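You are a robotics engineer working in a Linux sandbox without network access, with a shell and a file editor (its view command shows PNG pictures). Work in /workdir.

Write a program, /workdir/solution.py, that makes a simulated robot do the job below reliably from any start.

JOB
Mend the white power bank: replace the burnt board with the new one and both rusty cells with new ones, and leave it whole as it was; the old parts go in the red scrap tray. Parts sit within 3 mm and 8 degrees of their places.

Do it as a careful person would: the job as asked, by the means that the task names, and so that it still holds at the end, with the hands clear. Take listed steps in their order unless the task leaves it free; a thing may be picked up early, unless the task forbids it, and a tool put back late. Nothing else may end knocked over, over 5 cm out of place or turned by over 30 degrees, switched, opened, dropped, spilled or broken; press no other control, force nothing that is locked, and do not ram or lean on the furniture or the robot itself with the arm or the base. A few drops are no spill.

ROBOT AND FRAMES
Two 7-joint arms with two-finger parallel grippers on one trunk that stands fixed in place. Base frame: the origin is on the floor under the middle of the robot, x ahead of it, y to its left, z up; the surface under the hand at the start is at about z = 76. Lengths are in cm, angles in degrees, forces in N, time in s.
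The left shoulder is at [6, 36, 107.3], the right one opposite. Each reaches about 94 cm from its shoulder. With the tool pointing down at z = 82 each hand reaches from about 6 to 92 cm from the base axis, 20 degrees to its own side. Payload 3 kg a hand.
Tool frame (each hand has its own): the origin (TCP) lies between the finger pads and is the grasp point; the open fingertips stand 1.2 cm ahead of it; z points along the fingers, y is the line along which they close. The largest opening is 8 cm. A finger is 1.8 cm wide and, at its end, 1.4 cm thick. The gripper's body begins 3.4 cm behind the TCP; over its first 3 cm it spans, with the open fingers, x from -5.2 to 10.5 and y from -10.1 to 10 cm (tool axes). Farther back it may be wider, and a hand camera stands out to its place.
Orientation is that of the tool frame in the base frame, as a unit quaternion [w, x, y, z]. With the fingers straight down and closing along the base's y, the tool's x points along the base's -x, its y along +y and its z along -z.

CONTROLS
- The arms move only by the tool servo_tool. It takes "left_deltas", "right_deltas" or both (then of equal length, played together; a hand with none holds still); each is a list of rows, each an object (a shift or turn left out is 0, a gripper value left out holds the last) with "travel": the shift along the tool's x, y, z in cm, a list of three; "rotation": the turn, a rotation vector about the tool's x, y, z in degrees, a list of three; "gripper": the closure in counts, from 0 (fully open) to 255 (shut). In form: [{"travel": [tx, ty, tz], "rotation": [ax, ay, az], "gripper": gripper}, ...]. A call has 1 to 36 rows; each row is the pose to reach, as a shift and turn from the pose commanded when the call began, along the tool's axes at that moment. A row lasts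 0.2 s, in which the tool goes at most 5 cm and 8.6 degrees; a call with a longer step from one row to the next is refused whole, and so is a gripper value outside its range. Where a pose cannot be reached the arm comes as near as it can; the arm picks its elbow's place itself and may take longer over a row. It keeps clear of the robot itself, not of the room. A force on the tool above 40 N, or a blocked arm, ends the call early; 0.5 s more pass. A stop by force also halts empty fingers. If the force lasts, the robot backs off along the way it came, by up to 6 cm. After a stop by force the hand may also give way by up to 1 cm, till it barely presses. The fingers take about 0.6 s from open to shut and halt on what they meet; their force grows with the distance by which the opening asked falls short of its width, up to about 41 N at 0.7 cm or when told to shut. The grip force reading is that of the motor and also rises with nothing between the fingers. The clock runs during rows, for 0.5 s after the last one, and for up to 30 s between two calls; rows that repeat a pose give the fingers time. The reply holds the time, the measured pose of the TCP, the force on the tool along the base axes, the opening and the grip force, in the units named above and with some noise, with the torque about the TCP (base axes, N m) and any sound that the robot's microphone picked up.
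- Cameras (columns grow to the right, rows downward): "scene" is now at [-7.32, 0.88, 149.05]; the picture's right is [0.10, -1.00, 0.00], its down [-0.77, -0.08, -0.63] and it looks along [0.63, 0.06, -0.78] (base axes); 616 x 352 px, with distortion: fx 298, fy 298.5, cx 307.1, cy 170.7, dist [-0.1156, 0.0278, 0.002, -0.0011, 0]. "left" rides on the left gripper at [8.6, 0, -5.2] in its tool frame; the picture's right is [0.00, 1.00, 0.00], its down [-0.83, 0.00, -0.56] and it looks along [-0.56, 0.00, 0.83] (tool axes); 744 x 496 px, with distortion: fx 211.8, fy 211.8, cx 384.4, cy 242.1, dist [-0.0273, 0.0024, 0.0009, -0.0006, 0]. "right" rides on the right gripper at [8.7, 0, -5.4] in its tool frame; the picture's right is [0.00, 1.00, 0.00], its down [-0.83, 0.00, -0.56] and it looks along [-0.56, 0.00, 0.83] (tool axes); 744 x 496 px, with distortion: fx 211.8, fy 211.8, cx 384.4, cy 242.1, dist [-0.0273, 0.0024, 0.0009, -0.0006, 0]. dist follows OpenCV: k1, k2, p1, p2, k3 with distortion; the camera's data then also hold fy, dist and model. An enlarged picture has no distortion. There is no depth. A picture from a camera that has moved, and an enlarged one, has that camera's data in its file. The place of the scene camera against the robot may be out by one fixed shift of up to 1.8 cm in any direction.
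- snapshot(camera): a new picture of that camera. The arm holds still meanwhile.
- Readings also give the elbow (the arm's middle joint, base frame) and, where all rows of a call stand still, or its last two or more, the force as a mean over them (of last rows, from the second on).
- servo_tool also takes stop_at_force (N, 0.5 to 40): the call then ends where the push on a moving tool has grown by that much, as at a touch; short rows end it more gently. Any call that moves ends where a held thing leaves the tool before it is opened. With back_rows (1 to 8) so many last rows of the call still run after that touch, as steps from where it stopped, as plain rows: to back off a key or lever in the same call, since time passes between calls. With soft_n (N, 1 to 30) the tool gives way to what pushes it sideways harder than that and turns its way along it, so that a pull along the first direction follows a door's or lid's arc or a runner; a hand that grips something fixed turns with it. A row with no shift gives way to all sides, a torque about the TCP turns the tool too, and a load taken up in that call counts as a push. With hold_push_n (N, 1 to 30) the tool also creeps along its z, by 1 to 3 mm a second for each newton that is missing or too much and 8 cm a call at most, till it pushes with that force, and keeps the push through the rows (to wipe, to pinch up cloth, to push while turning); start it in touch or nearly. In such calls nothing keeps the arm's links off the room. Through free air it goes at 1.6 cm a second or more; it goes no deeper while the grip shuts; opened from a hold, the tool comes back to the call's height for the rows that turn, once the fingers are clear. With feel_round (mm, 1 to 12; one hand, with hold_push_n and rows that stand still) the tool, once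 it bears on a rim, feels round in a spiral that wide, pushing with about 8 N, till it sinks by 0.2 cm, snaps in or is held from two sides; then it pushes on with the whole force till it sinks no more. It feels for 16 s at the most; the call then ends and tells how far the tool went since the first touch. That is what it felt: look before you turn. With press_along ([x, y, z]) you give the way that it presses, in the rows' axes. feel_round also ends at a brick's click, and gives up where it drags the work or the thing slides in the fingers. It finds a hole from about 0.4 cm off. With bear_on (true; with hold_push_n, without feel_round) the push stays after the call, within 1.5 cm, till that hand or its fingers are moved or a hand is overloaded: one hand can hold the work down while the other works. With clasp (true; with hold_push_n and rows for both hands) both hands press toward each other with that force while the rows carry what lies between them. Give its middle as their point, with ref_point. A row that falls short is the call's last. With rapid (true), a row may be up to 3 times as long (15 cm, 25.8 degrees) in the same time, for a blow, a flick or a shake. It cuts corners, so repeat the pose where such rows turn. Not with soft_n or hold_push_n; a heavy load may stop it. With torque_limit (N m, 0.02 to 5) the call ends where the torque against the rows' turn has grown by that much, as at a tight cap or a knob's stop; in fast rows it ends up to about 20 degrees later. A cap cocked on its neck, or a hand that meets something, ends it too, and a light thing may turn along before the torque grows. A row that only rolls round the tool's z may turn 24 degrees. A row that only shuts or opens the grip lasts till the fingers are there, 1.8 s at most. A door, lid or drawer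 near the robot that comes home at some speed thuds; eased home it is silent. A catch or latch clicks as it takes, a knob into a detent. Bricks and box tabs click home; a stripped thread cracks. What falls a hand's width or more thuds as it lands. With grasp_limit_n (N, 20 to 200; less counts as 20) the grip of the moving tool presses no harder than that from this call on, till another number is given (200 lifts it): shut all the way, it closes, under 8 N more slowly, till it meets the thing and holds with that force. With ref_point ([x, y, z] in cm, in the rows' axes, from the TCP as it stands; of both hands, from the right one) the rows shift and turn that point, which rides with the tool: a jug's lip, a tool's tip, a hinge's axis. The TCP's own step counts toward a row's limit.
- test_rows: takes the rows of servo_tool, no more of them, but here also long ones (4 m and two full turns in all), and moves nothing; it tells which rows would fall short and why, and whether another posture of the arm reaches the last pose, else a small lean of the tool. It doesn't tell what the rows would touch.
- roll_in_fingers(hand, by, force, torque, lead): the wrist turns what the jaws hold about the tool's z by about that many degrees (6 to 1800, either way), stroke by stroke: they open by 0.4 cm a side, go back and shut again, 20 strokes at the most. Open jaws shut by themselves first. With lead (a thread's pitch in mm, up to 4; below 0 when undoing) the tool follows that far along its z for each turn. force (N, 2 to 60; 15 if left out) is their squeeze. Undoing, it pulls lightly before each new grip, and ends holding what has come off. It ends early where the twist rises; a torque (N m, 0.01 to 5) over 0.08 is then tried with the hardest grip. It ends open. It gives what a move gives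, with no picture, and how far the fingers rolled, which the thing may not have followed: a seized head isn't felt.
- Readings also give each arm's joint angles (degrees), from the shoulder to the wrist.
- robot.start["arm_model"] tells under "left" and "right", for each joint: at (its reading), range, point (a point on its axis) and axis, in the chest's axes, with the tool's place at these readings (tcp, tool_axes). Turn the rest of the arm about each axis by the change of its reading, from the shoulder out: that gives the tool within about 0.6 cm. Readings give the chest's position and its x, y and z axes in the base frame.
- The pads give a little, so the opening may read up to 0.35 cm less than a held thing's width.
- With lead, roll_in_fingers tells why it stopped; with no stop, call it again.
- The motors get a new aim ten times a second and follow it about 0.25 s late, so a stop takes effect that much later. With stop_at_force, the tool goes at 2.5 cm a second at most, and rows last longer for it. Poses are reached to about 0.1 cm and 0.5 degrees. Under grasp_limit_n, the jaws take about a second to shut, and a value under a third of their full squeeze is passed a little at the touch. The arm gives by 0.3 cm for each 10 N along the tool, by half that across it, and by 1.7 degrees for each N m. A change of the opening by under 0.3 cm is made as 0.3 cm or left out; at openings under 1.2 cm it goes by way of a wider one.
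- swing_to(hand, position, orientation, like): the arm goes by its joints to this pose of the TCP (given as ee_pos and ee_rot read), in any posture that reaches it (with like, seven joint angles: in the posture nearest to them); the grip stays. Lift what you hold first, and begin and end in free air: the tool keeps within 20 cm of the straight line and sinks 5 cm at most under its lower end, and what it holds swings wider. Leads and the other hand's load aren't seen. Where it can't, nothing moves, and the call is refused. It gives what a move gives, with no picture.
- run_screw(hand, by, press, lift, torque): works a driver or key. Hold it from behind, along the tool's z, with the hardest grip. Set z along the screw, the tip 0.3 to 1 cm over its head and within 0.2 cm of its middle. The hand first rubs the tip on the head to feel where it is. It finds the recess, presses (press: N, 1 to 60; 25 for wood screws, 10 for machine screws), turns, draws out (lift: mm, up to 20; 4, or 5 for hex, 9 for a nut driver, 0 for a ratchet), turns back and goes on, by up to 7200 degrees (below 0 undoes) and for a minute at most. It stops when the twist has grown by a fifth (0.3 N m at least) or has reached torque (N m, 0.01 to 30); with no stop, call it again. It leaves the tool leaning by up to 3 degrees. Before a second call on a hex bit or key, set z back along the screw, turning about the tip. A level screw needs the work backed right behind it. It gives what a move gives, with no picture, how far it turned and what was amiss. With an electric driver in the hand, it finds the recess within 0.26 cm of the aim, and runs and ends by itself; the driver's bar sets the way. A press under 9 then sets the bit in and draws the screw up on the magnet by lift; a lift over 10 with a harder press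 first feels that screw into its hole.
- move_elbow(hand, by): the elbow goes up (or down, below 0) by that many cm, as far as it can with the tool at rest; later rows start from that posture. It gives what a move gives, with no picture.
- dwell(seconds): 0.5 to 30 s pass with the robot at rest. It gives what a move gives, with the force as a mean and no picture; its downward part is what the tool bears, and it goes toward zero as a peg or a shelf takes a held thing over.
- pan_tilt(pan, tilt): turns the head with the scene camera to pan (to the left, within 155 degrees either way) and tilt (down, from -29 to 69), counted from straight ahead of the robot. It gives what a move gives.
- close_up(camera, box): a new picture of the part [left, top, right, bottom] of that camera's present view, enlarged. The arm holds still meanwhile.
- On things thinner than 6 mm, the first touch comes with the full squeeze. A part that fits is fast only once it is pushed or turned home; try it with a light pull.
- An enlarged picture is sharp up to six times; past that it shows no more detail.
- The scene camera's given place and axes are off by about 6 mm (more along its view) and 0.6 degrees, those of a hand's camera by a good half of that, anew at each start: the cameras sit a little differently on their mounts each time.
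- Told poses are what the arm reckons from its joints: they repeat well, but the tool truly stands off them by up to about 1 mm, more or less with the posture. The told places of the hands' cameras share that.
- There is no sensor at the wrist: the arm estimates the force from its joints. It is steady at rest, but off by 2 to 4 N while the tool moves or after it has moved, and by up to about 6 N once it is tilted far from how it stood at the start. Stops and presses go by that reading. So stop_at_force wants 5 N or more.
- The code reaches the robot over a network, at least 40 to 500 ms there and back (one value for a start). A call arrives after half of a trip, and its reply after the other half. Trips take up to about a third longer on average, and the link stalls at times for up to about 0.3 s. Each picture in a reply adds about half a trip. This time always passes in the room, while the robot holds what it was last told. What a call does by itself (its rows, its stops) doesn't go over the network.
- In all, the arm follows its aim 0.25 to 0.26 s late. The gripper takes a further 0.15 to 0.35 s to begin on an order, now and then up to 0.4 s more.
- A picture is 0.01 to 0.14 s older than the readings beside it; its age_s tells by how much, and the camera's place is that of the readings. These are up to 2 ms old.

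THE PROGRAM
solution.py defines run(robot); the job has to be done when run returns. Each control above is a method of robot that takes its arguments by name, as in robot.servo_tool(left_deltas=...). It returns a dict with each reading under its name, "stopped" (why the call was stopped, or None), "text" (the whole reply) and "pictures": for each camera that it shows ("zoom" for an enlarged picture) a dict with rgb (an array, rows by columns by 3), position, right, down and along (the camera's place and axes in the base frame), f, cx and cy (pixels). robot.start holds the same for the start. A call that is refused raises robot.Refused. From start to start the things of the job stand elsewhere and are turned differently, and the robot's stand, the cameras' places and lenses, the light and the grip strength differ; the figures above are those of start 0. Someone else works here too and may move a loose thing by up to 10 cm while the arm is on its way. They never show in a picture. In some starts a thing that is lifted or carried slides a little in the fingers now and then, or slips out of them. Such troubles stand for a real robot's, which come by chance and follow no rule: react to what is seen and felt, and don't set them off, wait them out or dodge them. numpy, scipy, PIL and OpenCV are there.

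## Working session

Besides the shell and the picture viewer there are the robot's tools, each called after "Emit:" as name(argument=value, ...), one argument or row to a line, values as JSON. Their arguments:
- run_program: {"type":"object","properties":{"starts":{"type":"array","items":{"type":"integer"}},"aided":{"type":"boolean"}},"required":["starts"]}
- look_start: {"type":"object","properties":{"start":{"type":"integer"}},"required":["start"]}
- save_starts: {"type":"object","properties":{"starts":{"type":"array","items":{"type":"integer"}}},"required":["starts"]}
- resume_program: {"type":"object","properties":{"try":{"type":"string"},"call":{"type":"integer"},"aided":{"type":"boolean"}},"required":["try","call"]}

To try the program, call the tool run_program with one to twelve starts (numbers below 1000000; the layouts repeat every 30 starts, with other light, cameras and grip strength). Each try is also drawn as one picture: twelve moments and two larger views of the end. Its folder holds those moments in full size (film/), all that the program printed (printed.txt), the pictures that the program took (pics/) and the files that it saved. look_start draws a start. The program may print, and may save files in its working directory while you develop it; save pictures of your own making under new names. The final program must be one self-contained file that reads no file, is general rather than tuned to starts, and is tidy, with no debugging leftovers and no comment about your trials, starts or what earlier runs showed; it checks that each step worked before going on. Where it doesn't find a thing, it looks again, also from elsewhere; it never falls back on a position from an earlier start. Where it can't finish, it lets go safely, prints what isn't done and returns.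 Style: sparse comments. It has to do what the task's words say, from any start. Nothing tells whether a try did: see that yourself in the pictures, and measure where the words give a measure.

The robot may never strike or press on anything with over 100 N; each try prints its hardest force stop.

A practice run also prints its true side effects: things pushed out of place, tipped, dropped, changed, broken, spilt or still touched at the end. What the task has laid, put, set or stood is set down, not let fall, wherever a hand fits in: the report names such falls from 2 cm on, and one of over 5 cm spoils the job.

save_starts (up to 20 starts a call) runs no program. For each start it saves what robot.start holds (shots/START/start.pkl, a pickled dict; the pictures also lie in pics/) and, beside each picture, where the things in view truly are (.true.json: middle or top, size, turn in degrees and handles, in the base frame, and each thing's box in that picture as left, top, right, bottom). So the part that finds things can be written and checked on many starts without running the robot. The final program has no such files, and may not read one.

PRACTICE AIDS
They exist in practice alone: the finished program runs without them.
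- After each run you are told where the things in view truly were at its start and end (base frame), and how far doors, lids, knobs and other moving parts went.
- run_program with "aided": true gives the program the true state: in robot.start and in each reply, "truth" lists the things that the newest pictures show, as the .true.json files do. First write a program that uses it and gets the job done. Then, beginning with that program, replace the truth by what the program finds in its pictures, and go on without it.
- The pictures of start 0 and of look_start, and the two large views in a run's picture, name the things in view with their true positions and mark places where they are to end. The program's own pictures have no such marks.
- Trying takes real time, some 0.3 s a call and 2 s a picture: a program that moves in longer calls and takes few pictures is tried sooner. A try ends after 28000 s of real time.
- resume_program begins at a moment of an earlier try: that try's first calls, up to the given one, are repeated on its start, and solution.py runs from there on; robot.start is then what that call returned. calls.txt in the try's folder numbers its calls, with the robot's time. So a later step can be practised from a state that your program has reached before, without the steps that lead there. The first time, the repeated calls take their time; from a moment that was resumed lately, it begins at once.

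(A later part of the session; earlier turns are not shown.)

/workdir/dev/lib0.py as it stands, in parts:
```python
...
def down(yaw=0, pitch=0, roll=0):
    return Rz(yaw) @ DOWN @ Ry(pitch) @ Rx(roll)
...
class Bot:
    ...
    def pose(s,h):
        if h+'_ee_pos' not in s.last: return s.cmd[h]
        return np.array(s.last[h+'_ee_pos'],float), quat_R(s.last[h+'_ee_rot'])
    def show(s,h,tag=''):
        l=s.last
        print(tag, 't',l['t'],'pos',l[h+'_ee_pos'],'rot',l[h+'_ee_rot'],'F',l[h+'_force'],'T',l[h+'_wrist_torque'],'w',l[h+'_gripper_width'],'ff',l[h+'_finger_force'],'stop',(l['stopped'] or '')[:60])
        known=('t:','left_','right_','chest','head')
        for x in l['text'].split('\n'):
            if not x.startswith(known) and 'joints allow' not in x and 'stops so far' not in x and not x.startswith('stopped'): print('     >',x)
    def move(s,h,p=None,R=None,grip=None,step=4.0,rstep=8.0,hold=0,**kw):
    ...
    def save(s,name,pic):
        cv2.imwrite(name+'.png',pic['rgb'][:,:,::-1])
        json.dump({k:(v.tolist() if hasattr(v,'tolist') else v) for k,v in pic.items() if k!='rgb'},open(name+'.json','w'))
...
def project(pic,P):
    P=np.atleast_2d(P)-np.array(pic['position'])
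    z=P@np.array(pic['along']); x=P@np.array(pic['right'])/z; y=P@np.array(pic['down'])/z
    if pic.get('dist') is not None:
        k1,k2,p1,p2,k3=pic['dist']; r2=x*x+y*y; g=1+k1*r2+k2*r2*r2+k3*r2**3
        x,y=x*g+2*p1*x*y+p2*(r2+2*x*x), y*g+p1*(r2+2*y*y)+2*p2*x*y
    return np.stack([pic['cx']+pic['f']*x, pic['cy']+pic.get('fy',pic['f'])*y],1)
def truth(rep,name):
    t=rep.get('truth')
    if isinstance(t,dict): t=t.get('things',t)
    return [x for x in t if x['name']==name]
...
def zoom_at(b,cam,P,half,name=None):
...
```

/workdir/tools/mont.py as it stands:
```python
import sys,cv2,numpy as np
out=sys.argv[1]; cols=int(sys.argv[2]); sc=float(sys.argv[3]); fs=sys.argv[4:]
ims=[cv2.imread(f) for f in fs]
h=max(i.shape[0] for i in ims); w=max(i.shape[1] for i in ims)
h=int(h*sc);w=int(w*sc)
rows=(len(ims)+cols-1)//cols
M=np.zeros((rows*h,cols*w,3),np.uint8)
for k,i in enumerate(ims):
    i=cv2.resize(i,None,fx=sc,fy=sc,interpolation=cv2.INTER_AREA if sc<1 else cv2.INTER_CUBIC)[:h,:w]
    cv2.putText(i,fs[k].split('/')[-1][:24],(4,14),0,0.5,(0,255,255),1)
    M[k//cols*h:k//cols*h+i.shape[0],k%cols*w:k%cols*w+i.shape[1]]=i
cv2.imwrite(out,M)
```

View /workdir/pics/m.png

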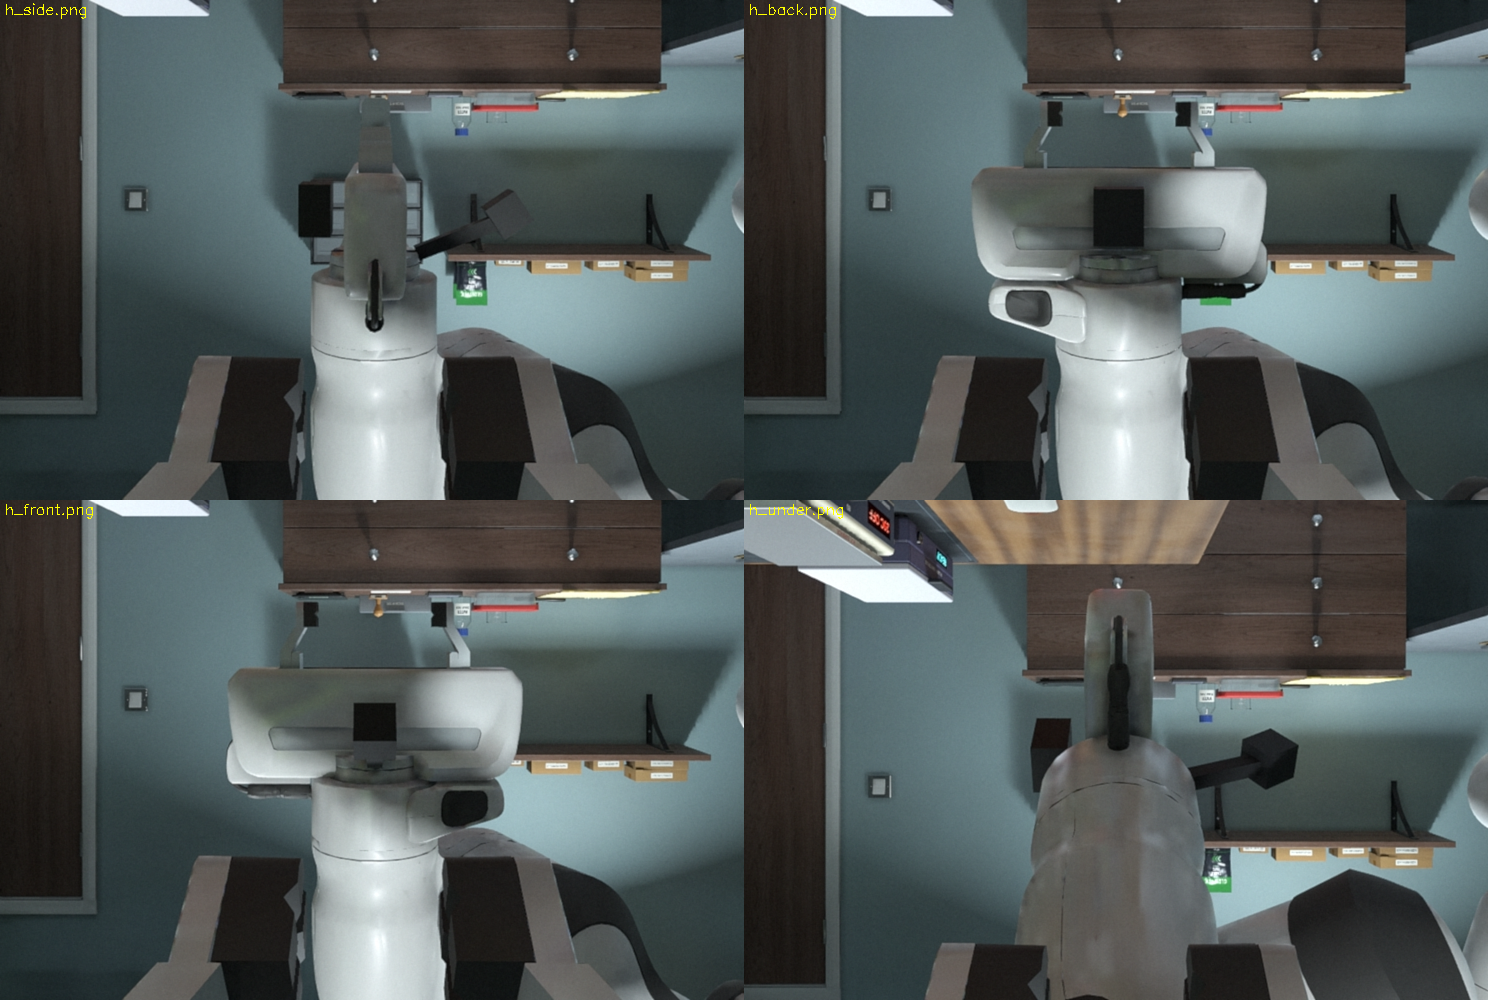

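```bash
cd /workdir; cat > dev/e7.py <<'E'
import time
def zoomt(b,h,P,half,name):
    z=zoom_at(b,h,P,half)
    z=dict(z); z['ee_pos'],z['ee_R']=b.pose(h); z['w']=b.last[h+'_gripper_width']; z['hand']=h; z['joints']=b.last[h+'_joint angles']
    b.save(name,z)
def view(b,h,T,yaw,pitch,tt,half,name,safe=None):
    R=down(yaw,pitch); p=np.array(T)-R@np.array(tt,float)
    b.move(h,p,R,step=4.9,rstep=8.5); zoomt(b,h,T,half,name)
def fingers(b,h):
    for w,half in ((8,125),(4,90),(1.2,62)):
        b.move(h,grip=w,hold=2); p,R=b.pose(h); zoomt(b,h,p+R@[0,0,0.0],half,f'fing_{h}_{w}')
    b.move(h,grip=8)
def run(robot):
    t0=time.time()
    b=Bot(robot); L='left'; Rr='right'
    c=np.array(truth(robot.start,'white outer shell')[0]['centre']); c[2]=0; D=down(-90)
    def P(dx,dy,z): return c+[dx,dy,z]
    def T(tag): print(tag,'real',round(time.time()-t0,1),'sim',b.last['t'])
    b.move(L,[45,42,105],step=4.9); T('move')
    b.move(Rr,P(-5,-20,102),step=4.9); fingers(b,Rr); T('fingers')
    for i,(yaw,pitch,tt) in enumerate([(-45,0,(2,0,9)),(0,0,(0,0,9)),(45,0,(7,0,9)),(90,0,(2,0,9)),(135,0,(5,3,12)),(180,0,(0,0,10))]):
        view(b,Rr,P(0,0,85),yaw,pitch,tt,95,f'shellR{i}')
    T('views')
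    b.move(Rr,P(-5,-20,102),down(90),step=4.9)
    nb=truth(robot.start,'new board')[0]['centre']; ce=truth(robot.start,'green cell')[1]['centre']
    for i,(yaw,pitch,tt) in enumerate([(90,0,(4,0,14)),(45,0,(0,0,14)),(0,0,(8,0,14))]):
        view(b,Rr,nb,yaw,pitch,tt,62,f'nb{i}')
    for i,(yaw,pitch,tt) in enumerate([(0,0,(0,0,13)),(45,0,(5,0,13)),(90,0,(0,0,13))]):
        view(b,Rr,ce,yaw,pitch,tt,62,f'ce{i}')
    b.move(Rr,[45,-42,105],down(0),step=4.9)
    b.move(L,P(-5,20,102),step=4.9); fingers(b,L)
    for i,(yaw,pitch,tt) in enumerate([(45,0,(2,0,9)),(0,0,(0,0,9)),(-45,0,(7,0,9)),(-180,0,(0,0,10)),(-135,0,(5,3,12)),(-90,0,(2,0,9))]):
        view(b,L,P(0,0,85),yaw,pitch,tt,95,f'shellL{i}')
    def stage(name,z):
        for i,(yaw,pitch,tt) in enumerate([(-90,0,(7,0,8)),(-45,0,(0,0,8)),(0,0,(-1,0,8)),(0,0,(8,0,8)),(-90,0,(1,0,8))]):
            view(b,L,P(0,0,z),yaw,pitch,tt,100,f'{name}{i}')
    def held(name,z,half):
        p,R=b.pose(L); zoomt(b,L,p+R@[1,0,z],half,name)
    b.move(L,P(0,0,93),D,grip=5); b.move(L,P(0,0,86.3),step=2); b.move(L,grip=0,hold=2); b.show(L,'shell grip')
    b.move(L,P(0,0,88),step=0.3); b.move(L,P(0,0,97),step=2); held('held_shell',2,160)
    b.move(L,P(-12,38,95),step=4.9); b.move(L,P(-12,38,83.2)); b.move(L,P(-12,38,82),step=0.1,stop_at_force=6); b.show(L,'shell down')
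    b.move(L,grip=8,hold=2); b.move(L,P(-12,38,98))
    view(b,L,P(-12,38,80),-90,0,(3,0,13),95,'pshell0');view(b,L,P(-12,38,80),-45,0,(0,0,13),95,'pshell1')
    stage('board',84.5)
    b.move(L,P(0,0,93),D,grip=2); b.move(L,P(0,0,87.35),step=2); b.move(L,grip=0,hold=2); b.show(L,'board grip')
    b.move(L,P(0,0,92),step=1); held('held_board',1,120)
    b.move(L,P(-3,18.5,92)); b.move(L,P(-3,18.5,78.5)); b.move(L,P(-3,18.5,77),step=0.1,stop_at_force=6); b.show(L,'board down')
    b.move(L,grip=2,hold=2); b.move(L,P(-3,18.5,95),grip=2); b.move(L,grip=8)
    stage('spacer',84.5)
    b.move(L,P(0,0,93),D,grip=4); b.move(L,P(0,0,86.2),step=2); b.move(L,grip=0,hold=2); b.show(L,'spacer grip')
    b.move(L,P(0,0,92),step=1); held('held_spacer',1,130)
    b.move(L,P(-13,18,92)); b.move(L,P(-13,18,78)); b.move(L,P(-13,18,76.5),step=0.1,stop_at_force=6); b.show(L,'spacer down')
    b.move(L,grip=4,hold=2); b.move(L,P(-13,18,95)); b.move(L,grip=8)
    view(b,L,P(-13,18,76.5),-90,0,(3,0,13),75,'pspacer0');view(b,L,P(-13,18,76.5),-45,0,(0,0,13),75,'pspacer1')
    stage('cells',83.5)
    for k,dy in enumerate((3.15,-1.05)):
        b.move(L,P(0,dy,93),D,grip=4); b.move(L,P(0,dy,84.7),step=2); b.move(L,grip=0,hold=2); b.show(L,'cell grip')
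        b.move(L,P(0,dy,93),step=1.5); held(f'held_rusty{k}',2,100)
        b.move(L,P(2,16+4*k,93)); b.move(L,P(2,16+4*k,83)); b.move(L,P(2,16+4*k,81.5),step=0.1,stop_at_force=6); b.show(L,'cell down')
        b.move(L,grip=4,hold=2); b.move(L,P(2,16+4*k,95))
    b.move(L,grip=8)
    view(b,L,P(0,18.5,77),-90,0,(3,0,15),110,'tray0');view(b,L,P(0,18.5,77),-45,0,(0,0,15),110,'tray1')
    stage('base',82.5)
    T('end')
E
cat dev/lib0.py dev/e7.py > solution.py
```

```text
(no output)
```

Emit:
run_program(
  starts=[0],
)

```text
start 0: the program crashed; ended at 0 s after 0 calls; force stops 0; side effects: none; picture: runs/011_start0/film.png
truly, at the start (base frame, cm): green cell middle [43.5, 3.8, 79.2], turned 163.0 degrees; green cell middle [43.0, -9.4, 79.2], turned -148.0 degrees; new board middle [63.1, -18.5, 78.0], turned 95.0 degrees; white outer shell middle [55.0, 6.0, 83.5], turned -90.0 degrees; burnt board middle [55.0, 6.0, 86.4], turned -90.0 degrees; scrap top [55.0, 24.5, 76.4], turned -90.0 degrees; alcohol dish middle [74.0, -18.0, 84.4], slid to -0.0 (shut 0.0, open 0.7); alcohol dispenser middle [74.0, -18.0, 79.7], turned 90.0 degrees; warming plate dial middle [73.0, 30.8, 79.1], turned to -90.0 degrees (shut -90.0, open 90.0); new parts stand middle [59.8, -13.0, 76.7], turned -96.0 degrees; warming plate key middle [73.6, 25.2, 79.3], slid to -0.0 (shut 0.0, open 0.2); red scrap tray middle [55.0, 24.5, 77.2], turned -90.0 degrees; glue tin lid middle [74.0, -8.0, 77.7], turned 90.0 degrees; tin of ultraviolet glue middle [74.0, -8.0, 77.0], turned 90.0 degrees; warming plate middle [80.3, 33.0, 79.7], turned -90.0 degrees; tool pot middle [74.5, 1.2, 80.9], turned 90.0 degrees
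truly, at the end (base frame, cm): green cell middle [43.5, 3.8, 79.2], turned 163.0 degrees; green cell middle [43.0, -9.4, 79.2], turned -148.0 degrees; new board middle [63.1, -18.5, 78.0], turned 95.0 degrees; white outer shell middle [55.0, 6.0, 83.5], turned -90.0 degrees; burnt board middle [55.0, 6.0, 86.4], turned -90.0 degrees; scrap top [55.0, 24.5, 76.4], turned -90.0 degrees; alcohol dish middle [74.0, -18.0, 84.4], slid to -0.0 (shut 0.0, open 0.7); alcohol dispenser middle [74.0, -18.0, 79.7], turned 90.0 degrees; warming plate dial middle [73.0, 30.8, 79.1], turned to -90.0 degrees (shut -90.0, open 90.0); new parts stand middle [59.8, -13.0, 76.7], turned -96.0 degrees; warming plate key middle [73.6, 25.2, 79.3], slid to -0.0 (shut 0.0, open 0.2); red scrap tray middle [55.0, 24.5, 77.2], turned -90.0 degrees; glue tin lid middle [74.0, -8.0, 77.7], turned 90.0 degrees; tin of ultraviolet glue middle [74.0, -8.0, 77.0], turned 90.0 degrees; warming plate middle [80.3, 33.0, 79.7], turned -90.0 degrees; tool pot middle [74.5, 1.2, 80.9], turned 90.0 degrees
truly, parts that move: alcohol dish slides from 0 (shut) to 7 (open) mm: -0 at the start, -0 to -0 on the way, -0 at the end; warming plate dial turns from -90 (shut) to 90 (open) degrees: -90 at the start, -90 to -90 on the way, -90 at the end; warming plate key slides from 0 (shut) to 2 (open) mm: -0 at the start, -0 to -0 on the way, -0 at the end
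Traceback (most recent call last):
  File "solution.py", line 108, in run
    c=np.array(truth(robot.start,'white outer shell')[0]['centre']); c[2]=0; D=down(-90)
               ~~~~~^^^^^^^^^^^^^^^^^^^^^^^^^^^^^^^^^
  File "solution.py", line 68, in truth
    return [x for x in t if x['name']==name]
                       ^
TypeError: 'NoneType' object is not iterable
```

Emit:
run_program(
  starts=[0],
  aided=true,
)

```text
start 0: the program ran to its end; ended at 260 s after 161 calls; force stops 0; side effects: none; picture: runs/012_start0/film.png
truly, at the start (base frame, cm): green cell middle [43.5, 3.8, 79.2], turned 163.0 degrees; green cell middle [43.0, -9.4, 79.2], turned -148.0 degrees; new board middle [63.1, -18.5, 78.0], turned 95.0 degrees; white outer shell middle [55.0, 6.0, 83.5], turned -90.0 degrees; burnt board middle [55.0, 6.0, 86.4], turned -90.0 degrees; scrap top [55.0, 24.5, 76.4], turned -90.0 degrees; alcohol dish middle [74.0, -18.0, 84.4], slid to -0.0 (shut 0.0, open 0.7); alcohol dispenser middle [74.0, -18.0, 79.7], turned 90.0 degrees; warming plate dial middle [73.0, 30.8, 79.1], turned to -90.0 degrees (shut -90.0, open 90.0); new parts stand middle [59.8, -13.0, 76.7], turned -96.0 degrees; warming plate key middle [73.6, 25.2, 79.3], slid to -0.0 (shut 0.0, open 0.2); red scrap tray middle [55.0, 24.5, 77.2], turned -90.0 degrees; glue tin lid middle [74.0, -8.0, 77.7], turned 90.0 degrees; tin of ultraviolet glue middle [74.0, -8.0, 77.0], turned 90.0 degrees; warming plate middle [80.3, 33.0, 79.7], turned -90.0 degrees; tool pot middle [74.5, 1.2, 80.9], turned 90.0 degrees
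truly, at the end (base frame, cm): green cell middle [43.5, 3.8, 79.2], turned 163.0 degrees; green cell middle [55.0, 7.0, 82.0], turned -90.0 degrees; green cell middle [43.0, -9.4, 79.2], turned -148.0 degrees; green cell middle [55.0, 2.8, 82.0], turned -90.0 degrees; orange cell spacer middle [42.0, 24.0, 76.7], turned -90.0 degrees; new board middle [63.1, -18.5, 78.0], turned 95.0 degrees; white outer shell middle [43.0, 44.0, 79.8], turned -90.0 degrees; burnt board middle [51.9, 24.5, 77.0], turned -90.0 degrees; rusty cell middle [57.0, 22.0, 79.6], turned -90.0 degrees; rusty cell middle [57.1, 25.9, 79.6], turned -90.0 degrees; scrap top [54.7, 24.5, 76.4], turned -90.0 degrees; blue bench vice middle [55.9, 6.0, 78.0], turned -90.0 degrees; tool pot middle [74.5, 1.2, 80.9], turned 90.0 degrees; new parts stand middle [59.8, -13.0, 76.7], turned -96.0 degrees; red scrap tray middle [54.7, 24.5, 77.2], turned -90.0 degrees; cell charger key middle [75.2, 9.7, 78.6], slid to -0.0 (shut 0.0, open 0.2)
truly, parts that move: alcohol dish slides from 0 (shut) to 7 (open) mm: -0 at the start, -0 to -0 on the way, -0 at the end; warming plate dial turns from -90 (shut) to 90 (open) degrees: -90 at the start, -90 to -90 on the way, -90 at the end; warming plate key slides from 0 (shut) to 2 (open) mm: -0 at the start, -0 to -0 on the way, -0 at the end; screen cleaner spray trigger turns from 0 (shut) to 20 (open) degrees: -0 at the start, -0 to -0 on the way, -0 at the end; cell charger key slides from 0 (shut) to 2 (open) mm: -0 at the start, -0 to -0 on the way, -0 at the end; ultraviolet lamp box key slides from 0 (shut) to 2 (open) mm: -0 at the start, -0 to -0 on the way, -0 at the end; ultraviolet box lid turns from 0 (shut) to 100 (open) degrees: -0 at the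 start, -0 to -0 on the way, -0 at the end
move real 1.9 sim 1.6
fingers real 20.9 sim 12.9
views real 47.8 sim 29.1
shell grip t 90.0 pos [54.98, 5.98, 86.32] rot [-0.002, 0.708, 0.706, 0.0] F [-0.5, -1.3, 0.9] T [0.15, 0.01, 0.09] w 2.85 ff 41.1 stop 
shell down t 101.4 pos [43.0, 43.96, 82.72] rot [-0.002, 0.708, 0.706, 0.0] F [1.4, -1.2, 0.2] T [0.05, 0.14, 0.11] w 2.85 ff 40.7 stop stopped in row 8 (left hand): the force on the tool changed 
board grip t 131.0 pos [55.07, 6.1, 87.5] rot [0.003, 0.706, 0.708, 0.001] F [-0.1, -0.4, 1.2] T [0.11, 0.02, 0.18] w 0.23 ff 41.1 stop 
board down t 139.8 pos [52.08, 24.56, 78.11] rot [0.003, 0.706, 0.708, 0.001] F [0.3, -0.8, 0.4] T [-0.05, 0.01, 0.2] w 0.23 ff 40.3 stop stopped in row 8 (left hand): the force on the tool changed 
spacer grip t 164.9 pos [55.0, 5.95, 86.19] rot [-0.001, 0.707, 0.708, 0.001] F [2.3, -0.3, 0.8] T [0.04, 0.12, 0.19] w 2.3 ff 40.9 stop 
spacer down t 174.3 pos [42.03, 24.01, 77.31] rot [-0.002, 0.708, 0.706, -0.001] F [-0.1, -0.5, 1.2] T [0.18, -0.18, 0.22] w 2.3 ff 40.8 stop stopped in row 9 (left hand): the force on the tool changed 
cell grip t 206.6 pos [54.97, 9.17, 84.8] rot [0.002, 0.706, 0.708, 0.001] F [1.1, -1.2, 0.5] T [0.13, 0.03, 0.13] w 1.73 ff 40.8 stop 
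cell down t 215.8 pos [56.96, 22.0, 82.42] rot [0.002, 0.706, 0.708, 0.001] F [0.6, 0.0, 1.2] T [0.15, 0.12, 0.36] w 1.73 ff 41.1 stop stopped in row 9 (left hand): the force on the tool changed 
cell grip t 225.8 pos [54.99, 5.01, 84.69] rot [-0.002, 0.708, 0.706, -0.002] F [0.2, -0.8, 0.8] T [0.09, -0.01, 0.23] w 1.73 ff 40.7 stop 
cell down t 235.9 pos [57.07, 25.98, 82.29] rot [-0.002, 0.708, 0.706, -0.002] F [-0.5, -0.3, -0.6] T [0.09, -0.02, 0.26] w 1.73 ff 41.3 stop stopped in row 11 (left hand): the force on the tool changed
end real 396.2 sim 259.2
```

```bash
cd /workdir; R=$(ls -d runs/* | tail -1); echo $R; cut -c1-170 $R/printed.txt | head -40; python3 tools/mont.py pics/m.png 3 0.66 $R/fing_*.png $R/held_*.png $R/tray0.png
```

```text
runs/012_start0
move real 1.9 sim 1.6
fingers real 20.9 sim 12.9
views real 47.8 sim 29.1
shell grip t 90.0 pos [54.98, 5.98, 86.32] rot [-0.002, 0.708, 0.706, 0.0] F [-0.5, -1.3, 0.9] T [0.15, 0.01, 0.09] w 2.85 ff 41.1 stop 
shell down t 101.4 pos [43.0, 43.96, 82.72] rot [-0.002, 0.708, 0.706, 0.0] F [1.4, -1.2, 0.2] T [0.05, 0.14, 0.11] w 2.85 ff 40.7 stop stopped in row 8 (left hand): the 
board grip t 131.0 pos [55.07, 6.1, 87.5] rot [0.003, 0.706, 0.708, 0.001] F [-0.1, -0.4, 1.2] T [0.11, 0.02, 0.18] w 0.23 ff 41.1 stop 
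board down t 139.8 pos [52.08, 24.56, 78.11] rot [0.003, 0.706, 0.708, 0.001] F [0.3, -0.8, 0.4] T [-0.05, 0.01, 0.2] w 0.23 ff 40.3 stop stopped in row 8 (left hand): th
spacer grip t 164.9 pos [55.0, 5.95, 86.19] rot [-0.001, 0.707, 0.708, 0.001] F [2.3, -0.3, 0.8] T [0.04, 0.12, 0.19] w 2.3 ff 40.9 stop 
spacer down t 174.3 pos [42.03, 24.01, 77.31] rot [-0.002, 0.708, 0.706, -0.001] F [-0.1, -0.5, 1.2] T [0.18, -0.18, 0.22] w 2.3 ff 40.8 stop stopped in row 9 (left hand)
cell grip t 206.6 pos [54.97, 9.17, 84.8] rot [0.002, 0.706, 0.708, 0.001] F [1.1, -1.2, 0.5] T [0.13, 0.03, 0.13] w 1.73 ff 40.8 stop 
cell down t 215.8 pos [56.96, 22.0, 82.42] rot [0.002, 0.706, 0.708, 0.001] F [0.6, 0.0, 1.2] T [0.15, 0.12, 0.36] w 1.73 ff 41.1 stop stopped in row 9 (left hand): the f
cell grip t 225.8 pos [54.99, 5.01, 84.69] rot [-0.002, 0.708, 0.706, -0.002] F [0.2, -0.8, 0.8] T [0.09, -0.01, 0.23] w 1.73 ff 40.7 stop 
cell down t 235.9 pos [57.07, 25.98, 82.29] rot [-0.002, 0.708, 0.706, -0.002] F [-0.5, -0.3, -0.6] T [0.09, -0.02, 0.26] w 1.73 ff 41.3 stop stopped in row 11 (left hand
end real 396.2 sim 259.2
```

View /workdir/pics/m.png

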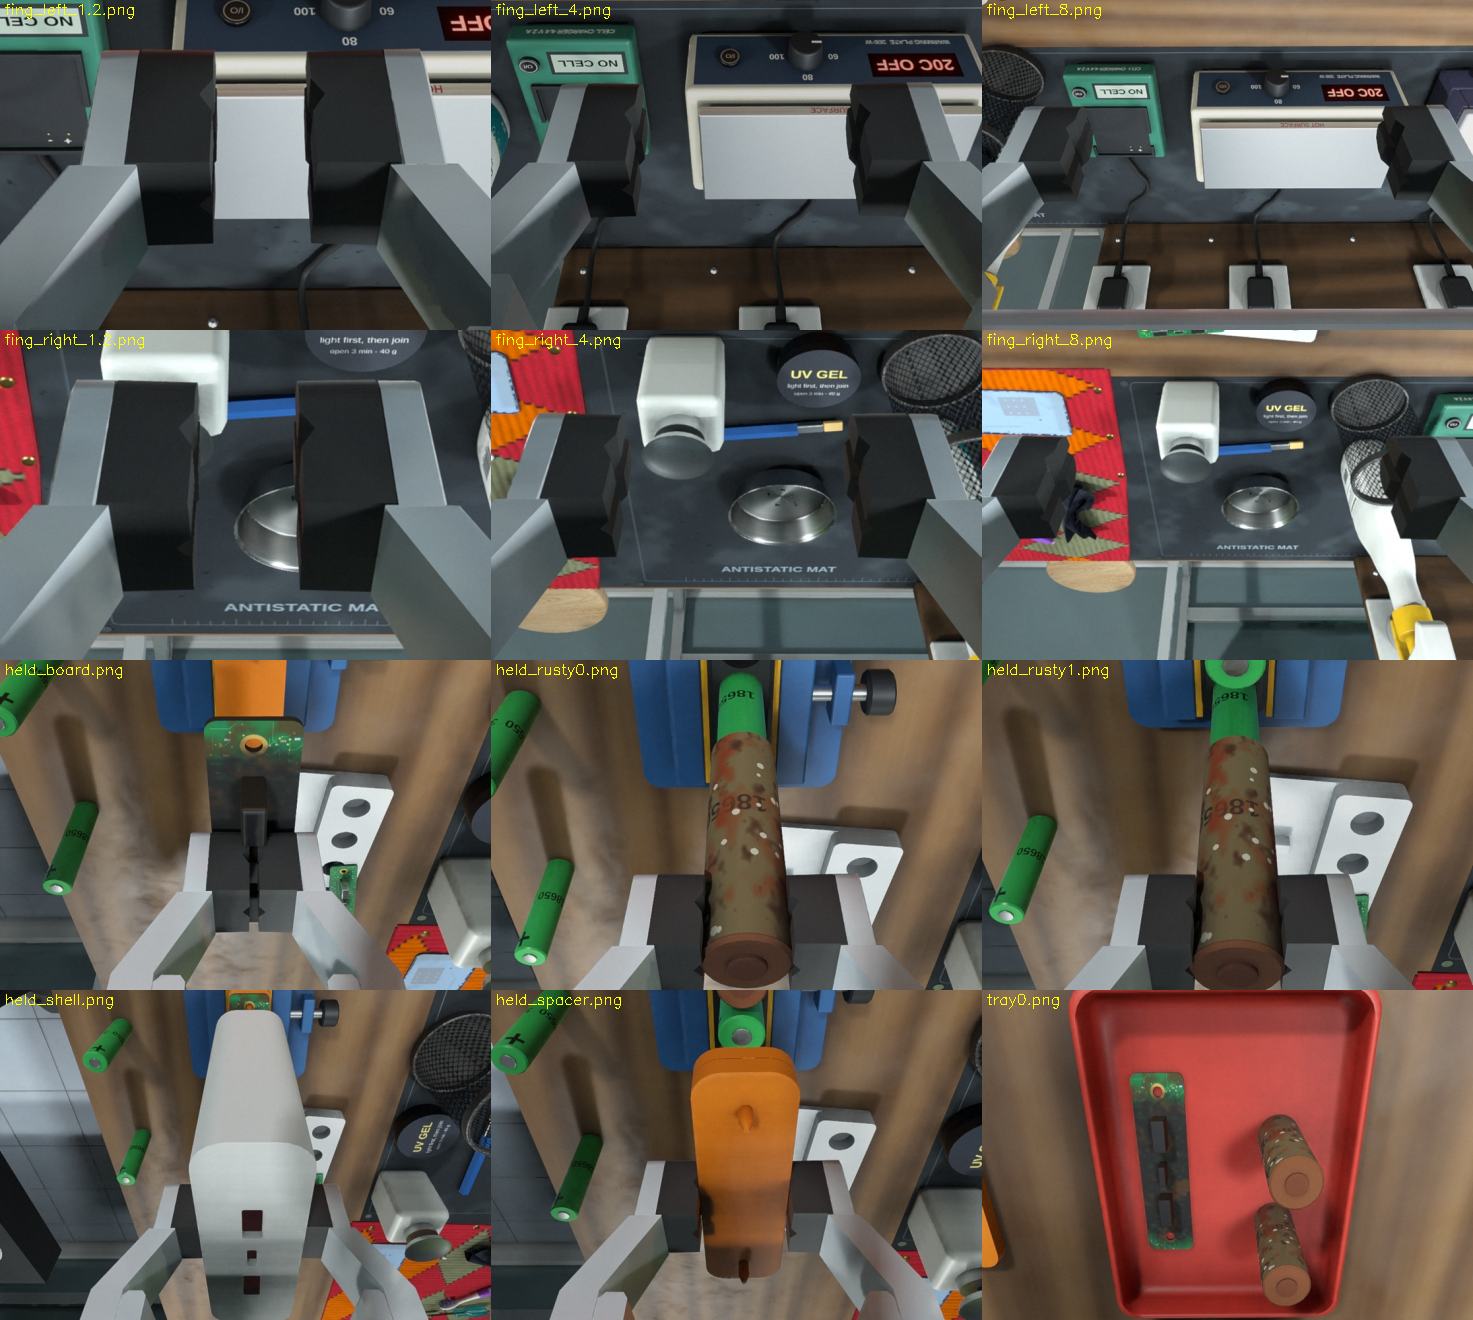

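```bash
cd /workdir; cat > dev/p1_geom.py <<'E'
import numpy as np
import cv2
from scipy import ndimage
from scipy.spatial import cKDTree
from scipy.spatial.transform import Rotation


# ---------------------------------------------------------------- poses

def pose(p=(0, 0, 0), R=None):
    T = np.eye(4)
    T[:3, 3] = p
    if R is not None:
        T[:3, :3] = R
    return T


def turn(axis, degrees):
    return pose(R=Rotation.from_euler(axis, degrees, degrees=True).as_matrix())


def shift(x=0.0, y=0.0, z=0.0):
    return pose((x, y, z))


def twist(v):
    return pose(v[:3], Rotation.from_rotvec(v[3:]).as_matrix())


def untwist(T):
    return np.r_[T[:3, 3], Rotation.from_matrix(T[:3, :3]).as_rotvec()]


def inv(T):
    return pose(-T[:3, :3].T @ T[:3, 3], T[:3, :3].T)


def apply(T, P):
    return np.asarray(P, float) @ T[:3, :3].T + T[:3, 3]


def unit(v):
    return v / (np.linalg.norm(v, axis=-1, keepdims=True) + 1e-12)


def norm(v):
    return float(np.linalg.norm(v))


def frame(p, z, x):
    z = unit(np.asarray(z, float))
    y = unit(np.cross(z, x))
    return pose(p, np.c_[np.cross(y, z), y, z])


def heading(T):
    return float(np.degrees(np.arctan2(T[1, 0], T[0, 0])))


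def angle(A, B):
    return float(np.degrees(norm(untwist(inv(A) @ B)[3:])))


def wrap(degrees):
    return (degrees + 180) % 360 - 180


# ---------------------------------------------------------------- shapes

class Solid:
    """A convex stack of rounded rectangles (z, half length, half width, corner radius[, x, y])."""

    def __init__(self, rings, at=np.eye(4), mark=False, seen=True):
        steps = 6 if max(r[3] for r in rings) > 0 else 0
        corner = np.repeat(np.arange(4), steps + 1)
        a = np.radians(90 * corner + np.tile(np.linspace(0, 90, steps + 1), 4))
        sx, sy = np.array([1, -1, -1, 1])[corner], np.array([1, 1, -1, -1])[corner]
        V = []
        for z, hx, hy, r, x, y in [(*r, 0, 0)[:6] for r in rings]:
            V.append(np.c_[x + sx * (hx - r + 1e-4) + r * np.cos(a),
                           y + sy * (hy - r + 1e-4) + r * np.sin(a), np.full(len(a), z)])
        V = apply(at, np.array(V))
        up, ahead = at[:3, 2], np.roll(V, -1, 1)
        side = unit(np.cross(ahead[:-1] - V[:-1], V[1:] - V[:-1]))
        cap = np.broadcast_to(up, (1,) + V.shape[1:])
        N = np.concatenate([-cap, side, cap])
        rows = lambda *parts: np.concatenate([p.reshape(-1, 3) for p in parts])
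        self.a, self.b = rows(V, V[:-1]), rows(ahead, V[1:])
        self.n1, self.n2 = rows(N[:-1], side), rows(N[1:], np.roll(side, 1, 1))
        self.sharp = (self.n1 * self.n2).sum(1) < 0.8
        self.points = rows(V)
        self.normals = rows(side, up, -up)
        self.offsets = (self.normals * rows(V[:-1], V[-1, 0], V[0, 0])).sum(1)
        self.up, self.mark, self.seen = up, mark, seen

    def edges(self, eye):
        """Edges in sight, and for each whether it is on the outline (+1 or -1 by the body's side)."""
        d = eye - self.a
        if self.mark:
            return np.nonzero((unit(d) @ self.up > 0.2))[0], np.zeros(len(d))
        f1, f2 = (d * self.n1).sum(1) > 0, (d * self.n2).sum(1) > 0
        out = np.sign((np.cross(d, self.b - self.a) * (self.n1 + self.n2)).sum(1)) * (f1 != f2)
        return np.nonzero((f1 != f2) | (f1 & self.sharp))[0], out

    def hides(self, eye, P, grow):
        gap = self.offsets + grow - self.normals @ eye
        rate = (P - eye) @ self.normals.T
        with np.errstate(divide='ignore', invalid='ignore'):
            t = gap / rate
        enter = np.where(rate < 0, t, 0).max(1)
        leave = np.where(rate > 0, t, 1).min(1)
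        return np.maximum(enter, 0) < np.minimum(leave, 1)


def block(hx, hy, z0, z1, r=0.0, x=0.0, y=0.0, **kw):
    return Solid([(z0, hx, hy, r, x, y), (z1, hx, hy, r, x, y)], **kw)


def lathe(profile, x=0.0, y=0.0, **kw):
    return Solid([(z, r, r, r, x, y) for z, r in profile], **kw)


def outline(hx, hy, z, r=0.0, x=0.0, y=0.0, **kw):
    return Solid([(z, hx, hy, r, x, y)], mark=True, **kw)


def circle(r, z, x=0.0, y=0.0, **kw):
    return outline(r, r, z, r, x, y, **kw)
E
cat > dev/off.py <<'E'
# offline helpers
import sys,json,glob,numpy as np,cv2
np.set_printoptions(precision=3,suppress=True,linewidth=200)
exec(open('/workdir/dev/p1_geom.py').read())
MOUNT=pose((8.64,0,-5.38),np.c_[[0,1,0],[-0.8268,0,-0.5625],[-0.5625,0,0.8268]])
MOUNT[:3,:3]=Rotation.from_matrix(MOUNT[:3,:3]).as_matrix()
class OV:
    def __init__(s,path):
        j=json.load(open(path+'.json')); s.j=j; s.name=path.split('/')[-1]
        s.rgb=cv2.imread(path+'.png')[:,:,::-1].copy()
        s.img=cv2.GaussianBlur(np.sqrt(s.rgb.astype(np.float32))*16,(0,0),0.8)
        s.told=pose(j['position'],Rotation.from_matrix(np.c_[j['right'],j['down'],j['along']]).as_matrix())
        s.T=s.told.copy(); s.f=j['f']; s.c=np.array([j['cx'],j['cy']]); s.hand=j.get('hand'); s.w=j.get('w')
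        if 'ee_pos' in j: s.tool=pose(j['ee_pos'],np.array(j['ee_R']))
    def project(s,P,T=None):
        q=apply(inv(s.T if T is None else T),P); return q[...,:2]/q[...,2:]*s.f+s.c
    def ray(s,u):
        return unit(s.T[:3,:3]@np.r_[(np.array(u)-s.c)/s.f,1])
def samples(v,solids,T,blockers=(),gap=6,cam=None):
    cam=v.T if cam is None else cam
    eye=apply(inv(T),cam[:3,3]); out=[]
    for k,s in enumerate(solids):
        if not s.seen: continue
        idx,_=s.edges(eye)
        ua,ub=v.project(apply(T,s.a[idx]),cam),v.project(apply(T,s.b[idx]),cam)
        L=np.linalg.norm(ub-ua,axis=1); n=np.where(L>1.5,np.maximum(1,np.minimum(L,900)//gap),0).astype(int)
        e=np.repeat(idx,n); t=np.concatenate([(np.arange(m)+0.5)/m for m in n if m]+[[]])
        P=s.a[e]+(s.b[e]-s.a[e])*t[:,None]; ok=np.ones(len(P),bool)
        for m,o in enumerate(solids):
            if m!=k and not o.mark: ok&=~o.hides(eye,P,-0.01)
        for sol,To in blockers:
            for o in sol:
                if not o.mark: ok&=~o.hides(apply(inv(To),cam[:3,3]),apply(inv(To)@T,P),0.05)
        u=v.project(apply(T,P),cam); ok&=(u>4).all(1)&(u<np.array(v.rgb.shape[1::-1])-5).all(1)
        out.append((k,e[ok],t[ok]))
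    return out
def pts(solids,S):
    P=np.concatenate([solids[k].a[e]+(solids[k].b[e]-solids[k].a[e])*t[:,None] for k,e,t in S])
    D=np.concatenate([unit(solids[k].b[e]-solids[k].a[e]) for k,e,t in S]); return P,D
def search(v,u,n,rng,thr=2.0):
    s=np.arange(-rng-1,rng+1.01,0.5); tg=np.c_[-n[:,1],n[:,0]]; prof=0
    for o in (-2,0,2):
        q=(u[:,None]+n[:,None]*s[None,:,None]+tg[:,None]*o).astype(np.float32)
        prof=prof+cv2.remap(v.img,q[...,0],q[...,1],cv2.INTER_LINEAR,borderMode=cv2.BORDER_REPLICATE)/3
    g=np.linalg.norm(prof[:,2:]-prof[:,:-2],axis=2); s=s[1:-1]
    pk=(g[:,1:-1]>=g[:,:-2])&(g[:,1:-1]>g[:,2:])
    sc=np.where(pk,np.minimum(g[:,1:-1],12)*np.exp(-0.5*(s[1:-1]/(0.7*rng))**2),0); i=sc.argmax(1)+1; r=np.arange(len(u))
    a,b,c=g[r,i-1],g[r,i],g[r,i+1]; d=s[i]+0.25*(a-c)/np.minimum(a-2*b+c,-1e-6)
    return d,(b>thr)&(sc.max(1)>0),b
def draw(v,items,scale=1,cam=None,blockers=()):
    im=cv2.resize(v.rgb[:,:,::-1],None,fx=scale,fy=scale,interpolation=cv2.INTER_CUBIC)
    for solids,T in items:
        P,_=pts(solids,samples(v,solids,T,[i for i in items if i[0] is not solids]+list(blockers),gap=4/scale+1,cam=cam))
        for u in (v.project(apply(T,P),cam)+0.5)*scale-0.5: cv2.circle(im,(int(u[0]*16),int(u[1]*16)),10,(255,0,255),-1,cv2.LINE_AA,4)
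    cv2.putText(im,v.name,(4,14),0,0.5,(0,255,255),1)
    return im
def sheet(ims,cols,path='/workdir/pics/m.png',sc=1):
    ims=[cv2.resize(i,None,fx=sc,fy=sc,interpolation=cv2.INTER_AREA) for i in ims]
    h=max(i.shape[0] for i in ims); w=max(i.shape[1] for i in ims); M=np.zeros((-(-len(ims)//cols)*h,cols*w,3),np.uint8)
    for k,i in enumerate(ims): M[k//cols*h:k//cols*h+i.shape[0],k%cols*w:k%cols*w+i.shape[1]]=i
    cv2.imwrite(path,M)
def bundle(x,free,scene,ranges,prior={},verbose=True):
    """scene(x)-> list of (view, cam, solids, T, blockers); x dict of floats"""
    x=dict(x); x0=dict(x)
    for rng in ranges:
        sc=scene(x); M=[]
        for v,cam,sol,T,bl in sc:
            S=samples(v,sol,T,bl,cam=cam); P,D=pts(sol,S)
            if len(P)==0: M.append(None); continue
            u=v.project(apply(T,P),cam); tg=unit(v.project(apply(T,P+0.01*D),cam)-u); n=np.c_[tg[:,1],-tg[:,0]]
            d,ok,_=search(v,u,n,rng); M.append((S,u+n*d[:,None],n,ok))
        def res(x): return [(((v.project(apply(T,pts(sol,m[0])[0]),cam)-m[1])*m[2]).sum(1))[m[3]] for (v,cam,sol,T,bl),m in zip(scene(x),M) if m is not None]
        r0=np.concatenate(res(x)); J=np.array([(np.concatenate(res({**x,k:x[k]+1e-4}))-r0)/1e-4 for k in free]).T
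        pw=np.array([5/prior.get(k,3.0) for k in free]); dx=np.zeros(len(free)); off=np.array([x[k]-x0[k] for k in free])
        for it in range(10):
            r=r0+J@dx; w=1/(1+(r/max(0.5,rng/4))**2)**2
            H=(J*w[:,None]).T@J+np.diag(pw**2); dx=-np.linalg.solve(H,(J*w[:,None]).T@r0+pw**2*off)
        for k,d in zip(free,dx): x[k]+=d
    if verbose:
        rs=res(x); print('med|r| per item',np.array([np.median(np.abs(r)) if len(r) else -1 for r in rs]).round(2))
    return x
def vec(x,n): return np.array([x.get(f'{n}{i}',0.) for i in range(6)])
def names(n,idx=range(6)): return [f'{n}{i}' for i in idx]
def zeros(ns): return {n:0. for n in ns}
E
cat > dev/c1.py <<'E'
exec(open('/workdir/dev/off.py').read())
R='/workdir/runs/012_start0/'
V=[OV(R+f'shell{h}{i}') for h in 'LR' for i in range(6)]
for v in V: print(v.name, v.told[:3,3]-apply(v.tool,MOUNT[:3,3]), np.degrees(untwist(inv(v.tool@MOUNT)@v.told)[3:]))
def shell(x): return [block(x['a'],x['b'],0,x['h'],x['r'])]+[outline(x['pa'],x['pb'],x['h'],0,s*x['px']) for s in (-1,1)]+[outline(x['qa'],x['qb'],x['h'])]
x=dict(a=4.7,b=1.45,h=7.7,r=0.9,pa=0.65,pb=0.28,px=1.7,qa=0.42,qb=0.14,**zeros(names('left')+names('right')+names('B')))
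def scene(x):
    T=shift(55,6,79.6)@turn('z',-90)@twist(vec(x,'B')); s=shell(x)
    return [(v,v.told@twist(vec(x,v.hand)),s,T,[]) for v in V]
x=bundle(x,names('left')+names('right'),scene,[25,25,18,12,8],{**{k:0.01 for k in names('left',(3,4,5))+names('right',(3,4,5))}})
x=bundle(x,list(x),scene,[8,6,4,3,3])
print({k:round(float(v),3) for k,v in x.items()})
sheet([draw(v,[(s,T)],cam=c) for v,c,s,T,_ in scene(x)][::2],3,sc=0.7)
E
python3 dev/c1.py
```

```text
shellL0 [ 0.035  0.14  -0.113] [ 0.077 -0.326  0.083]
shellL1 [ 0.14   0.019 -0.1  ] [-0.008 -0.026  0.08 ]
shellL2 [ 0.072 -0.002 -0.126] [-0.111  0.227 -0.174]
shellL3 [ 0.009 -0.031 -0.113] [ 0.135 -0.071  0.065]
shellL4 [ 0.081 -0.064 -0.144] [-0.028 -0.233  0.195]
shellL5 [ 0.119 -0.015 -0.094] [0.04  0.026 0.223]
shellR0 [-0.028 -0.078  0.021] [-0.032  0.041 -0.035]
shellR1 [-0.069 -0.093  0.027] [ 0.008 -0.128  0.227]
shellR2 [-0.085 -0.14  -0.003] [-0.13  -0.183  0.192]
shellR3 [-0.047 -0.138  0.028] [ 0.038 -0.051  0.197]
shellR4 [-0.028 -0.107  0.018] [ 0.037 -0.067  0.069]
shellR5 [-0.001 -0.163  0.047] [ 0.065 -0.181  0.318]
med|r| per item [0.96 4.01 0.33 1.62 0.83 3.67 2.77 1.24 0.66 0.79 0.48 2.58]
med|r| per item [0.31 1.54 0.12 1.18 0.43 0.75 0.13 0.24 0.19 0.17 0.17 0.21]
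{'a': 4.72, 'b': 1.461, 'h': 7.715, 'r': 0.915, 'pa': 0.634, 'pb': 0.266, 'px': 1.692, 'qa': 0.427, 'qb': 0.135, 'left0': 0.334, 'left1': -1.194, 'left2': -0.414, 'left3': -0.042, 'left4': -0.021, 'left5': -0.013, 'right0': -0.043, 'right1': -0.365, 'right2': 0.256, 'right3': 0.001, 'right4': 0.002, 'right5': -0.001, 'B0': 0.085, 'B1': -0.029, 'B2': -0.408, 'B3': 0.001, 'B4': 0.001, 'B5': 0.001}
```

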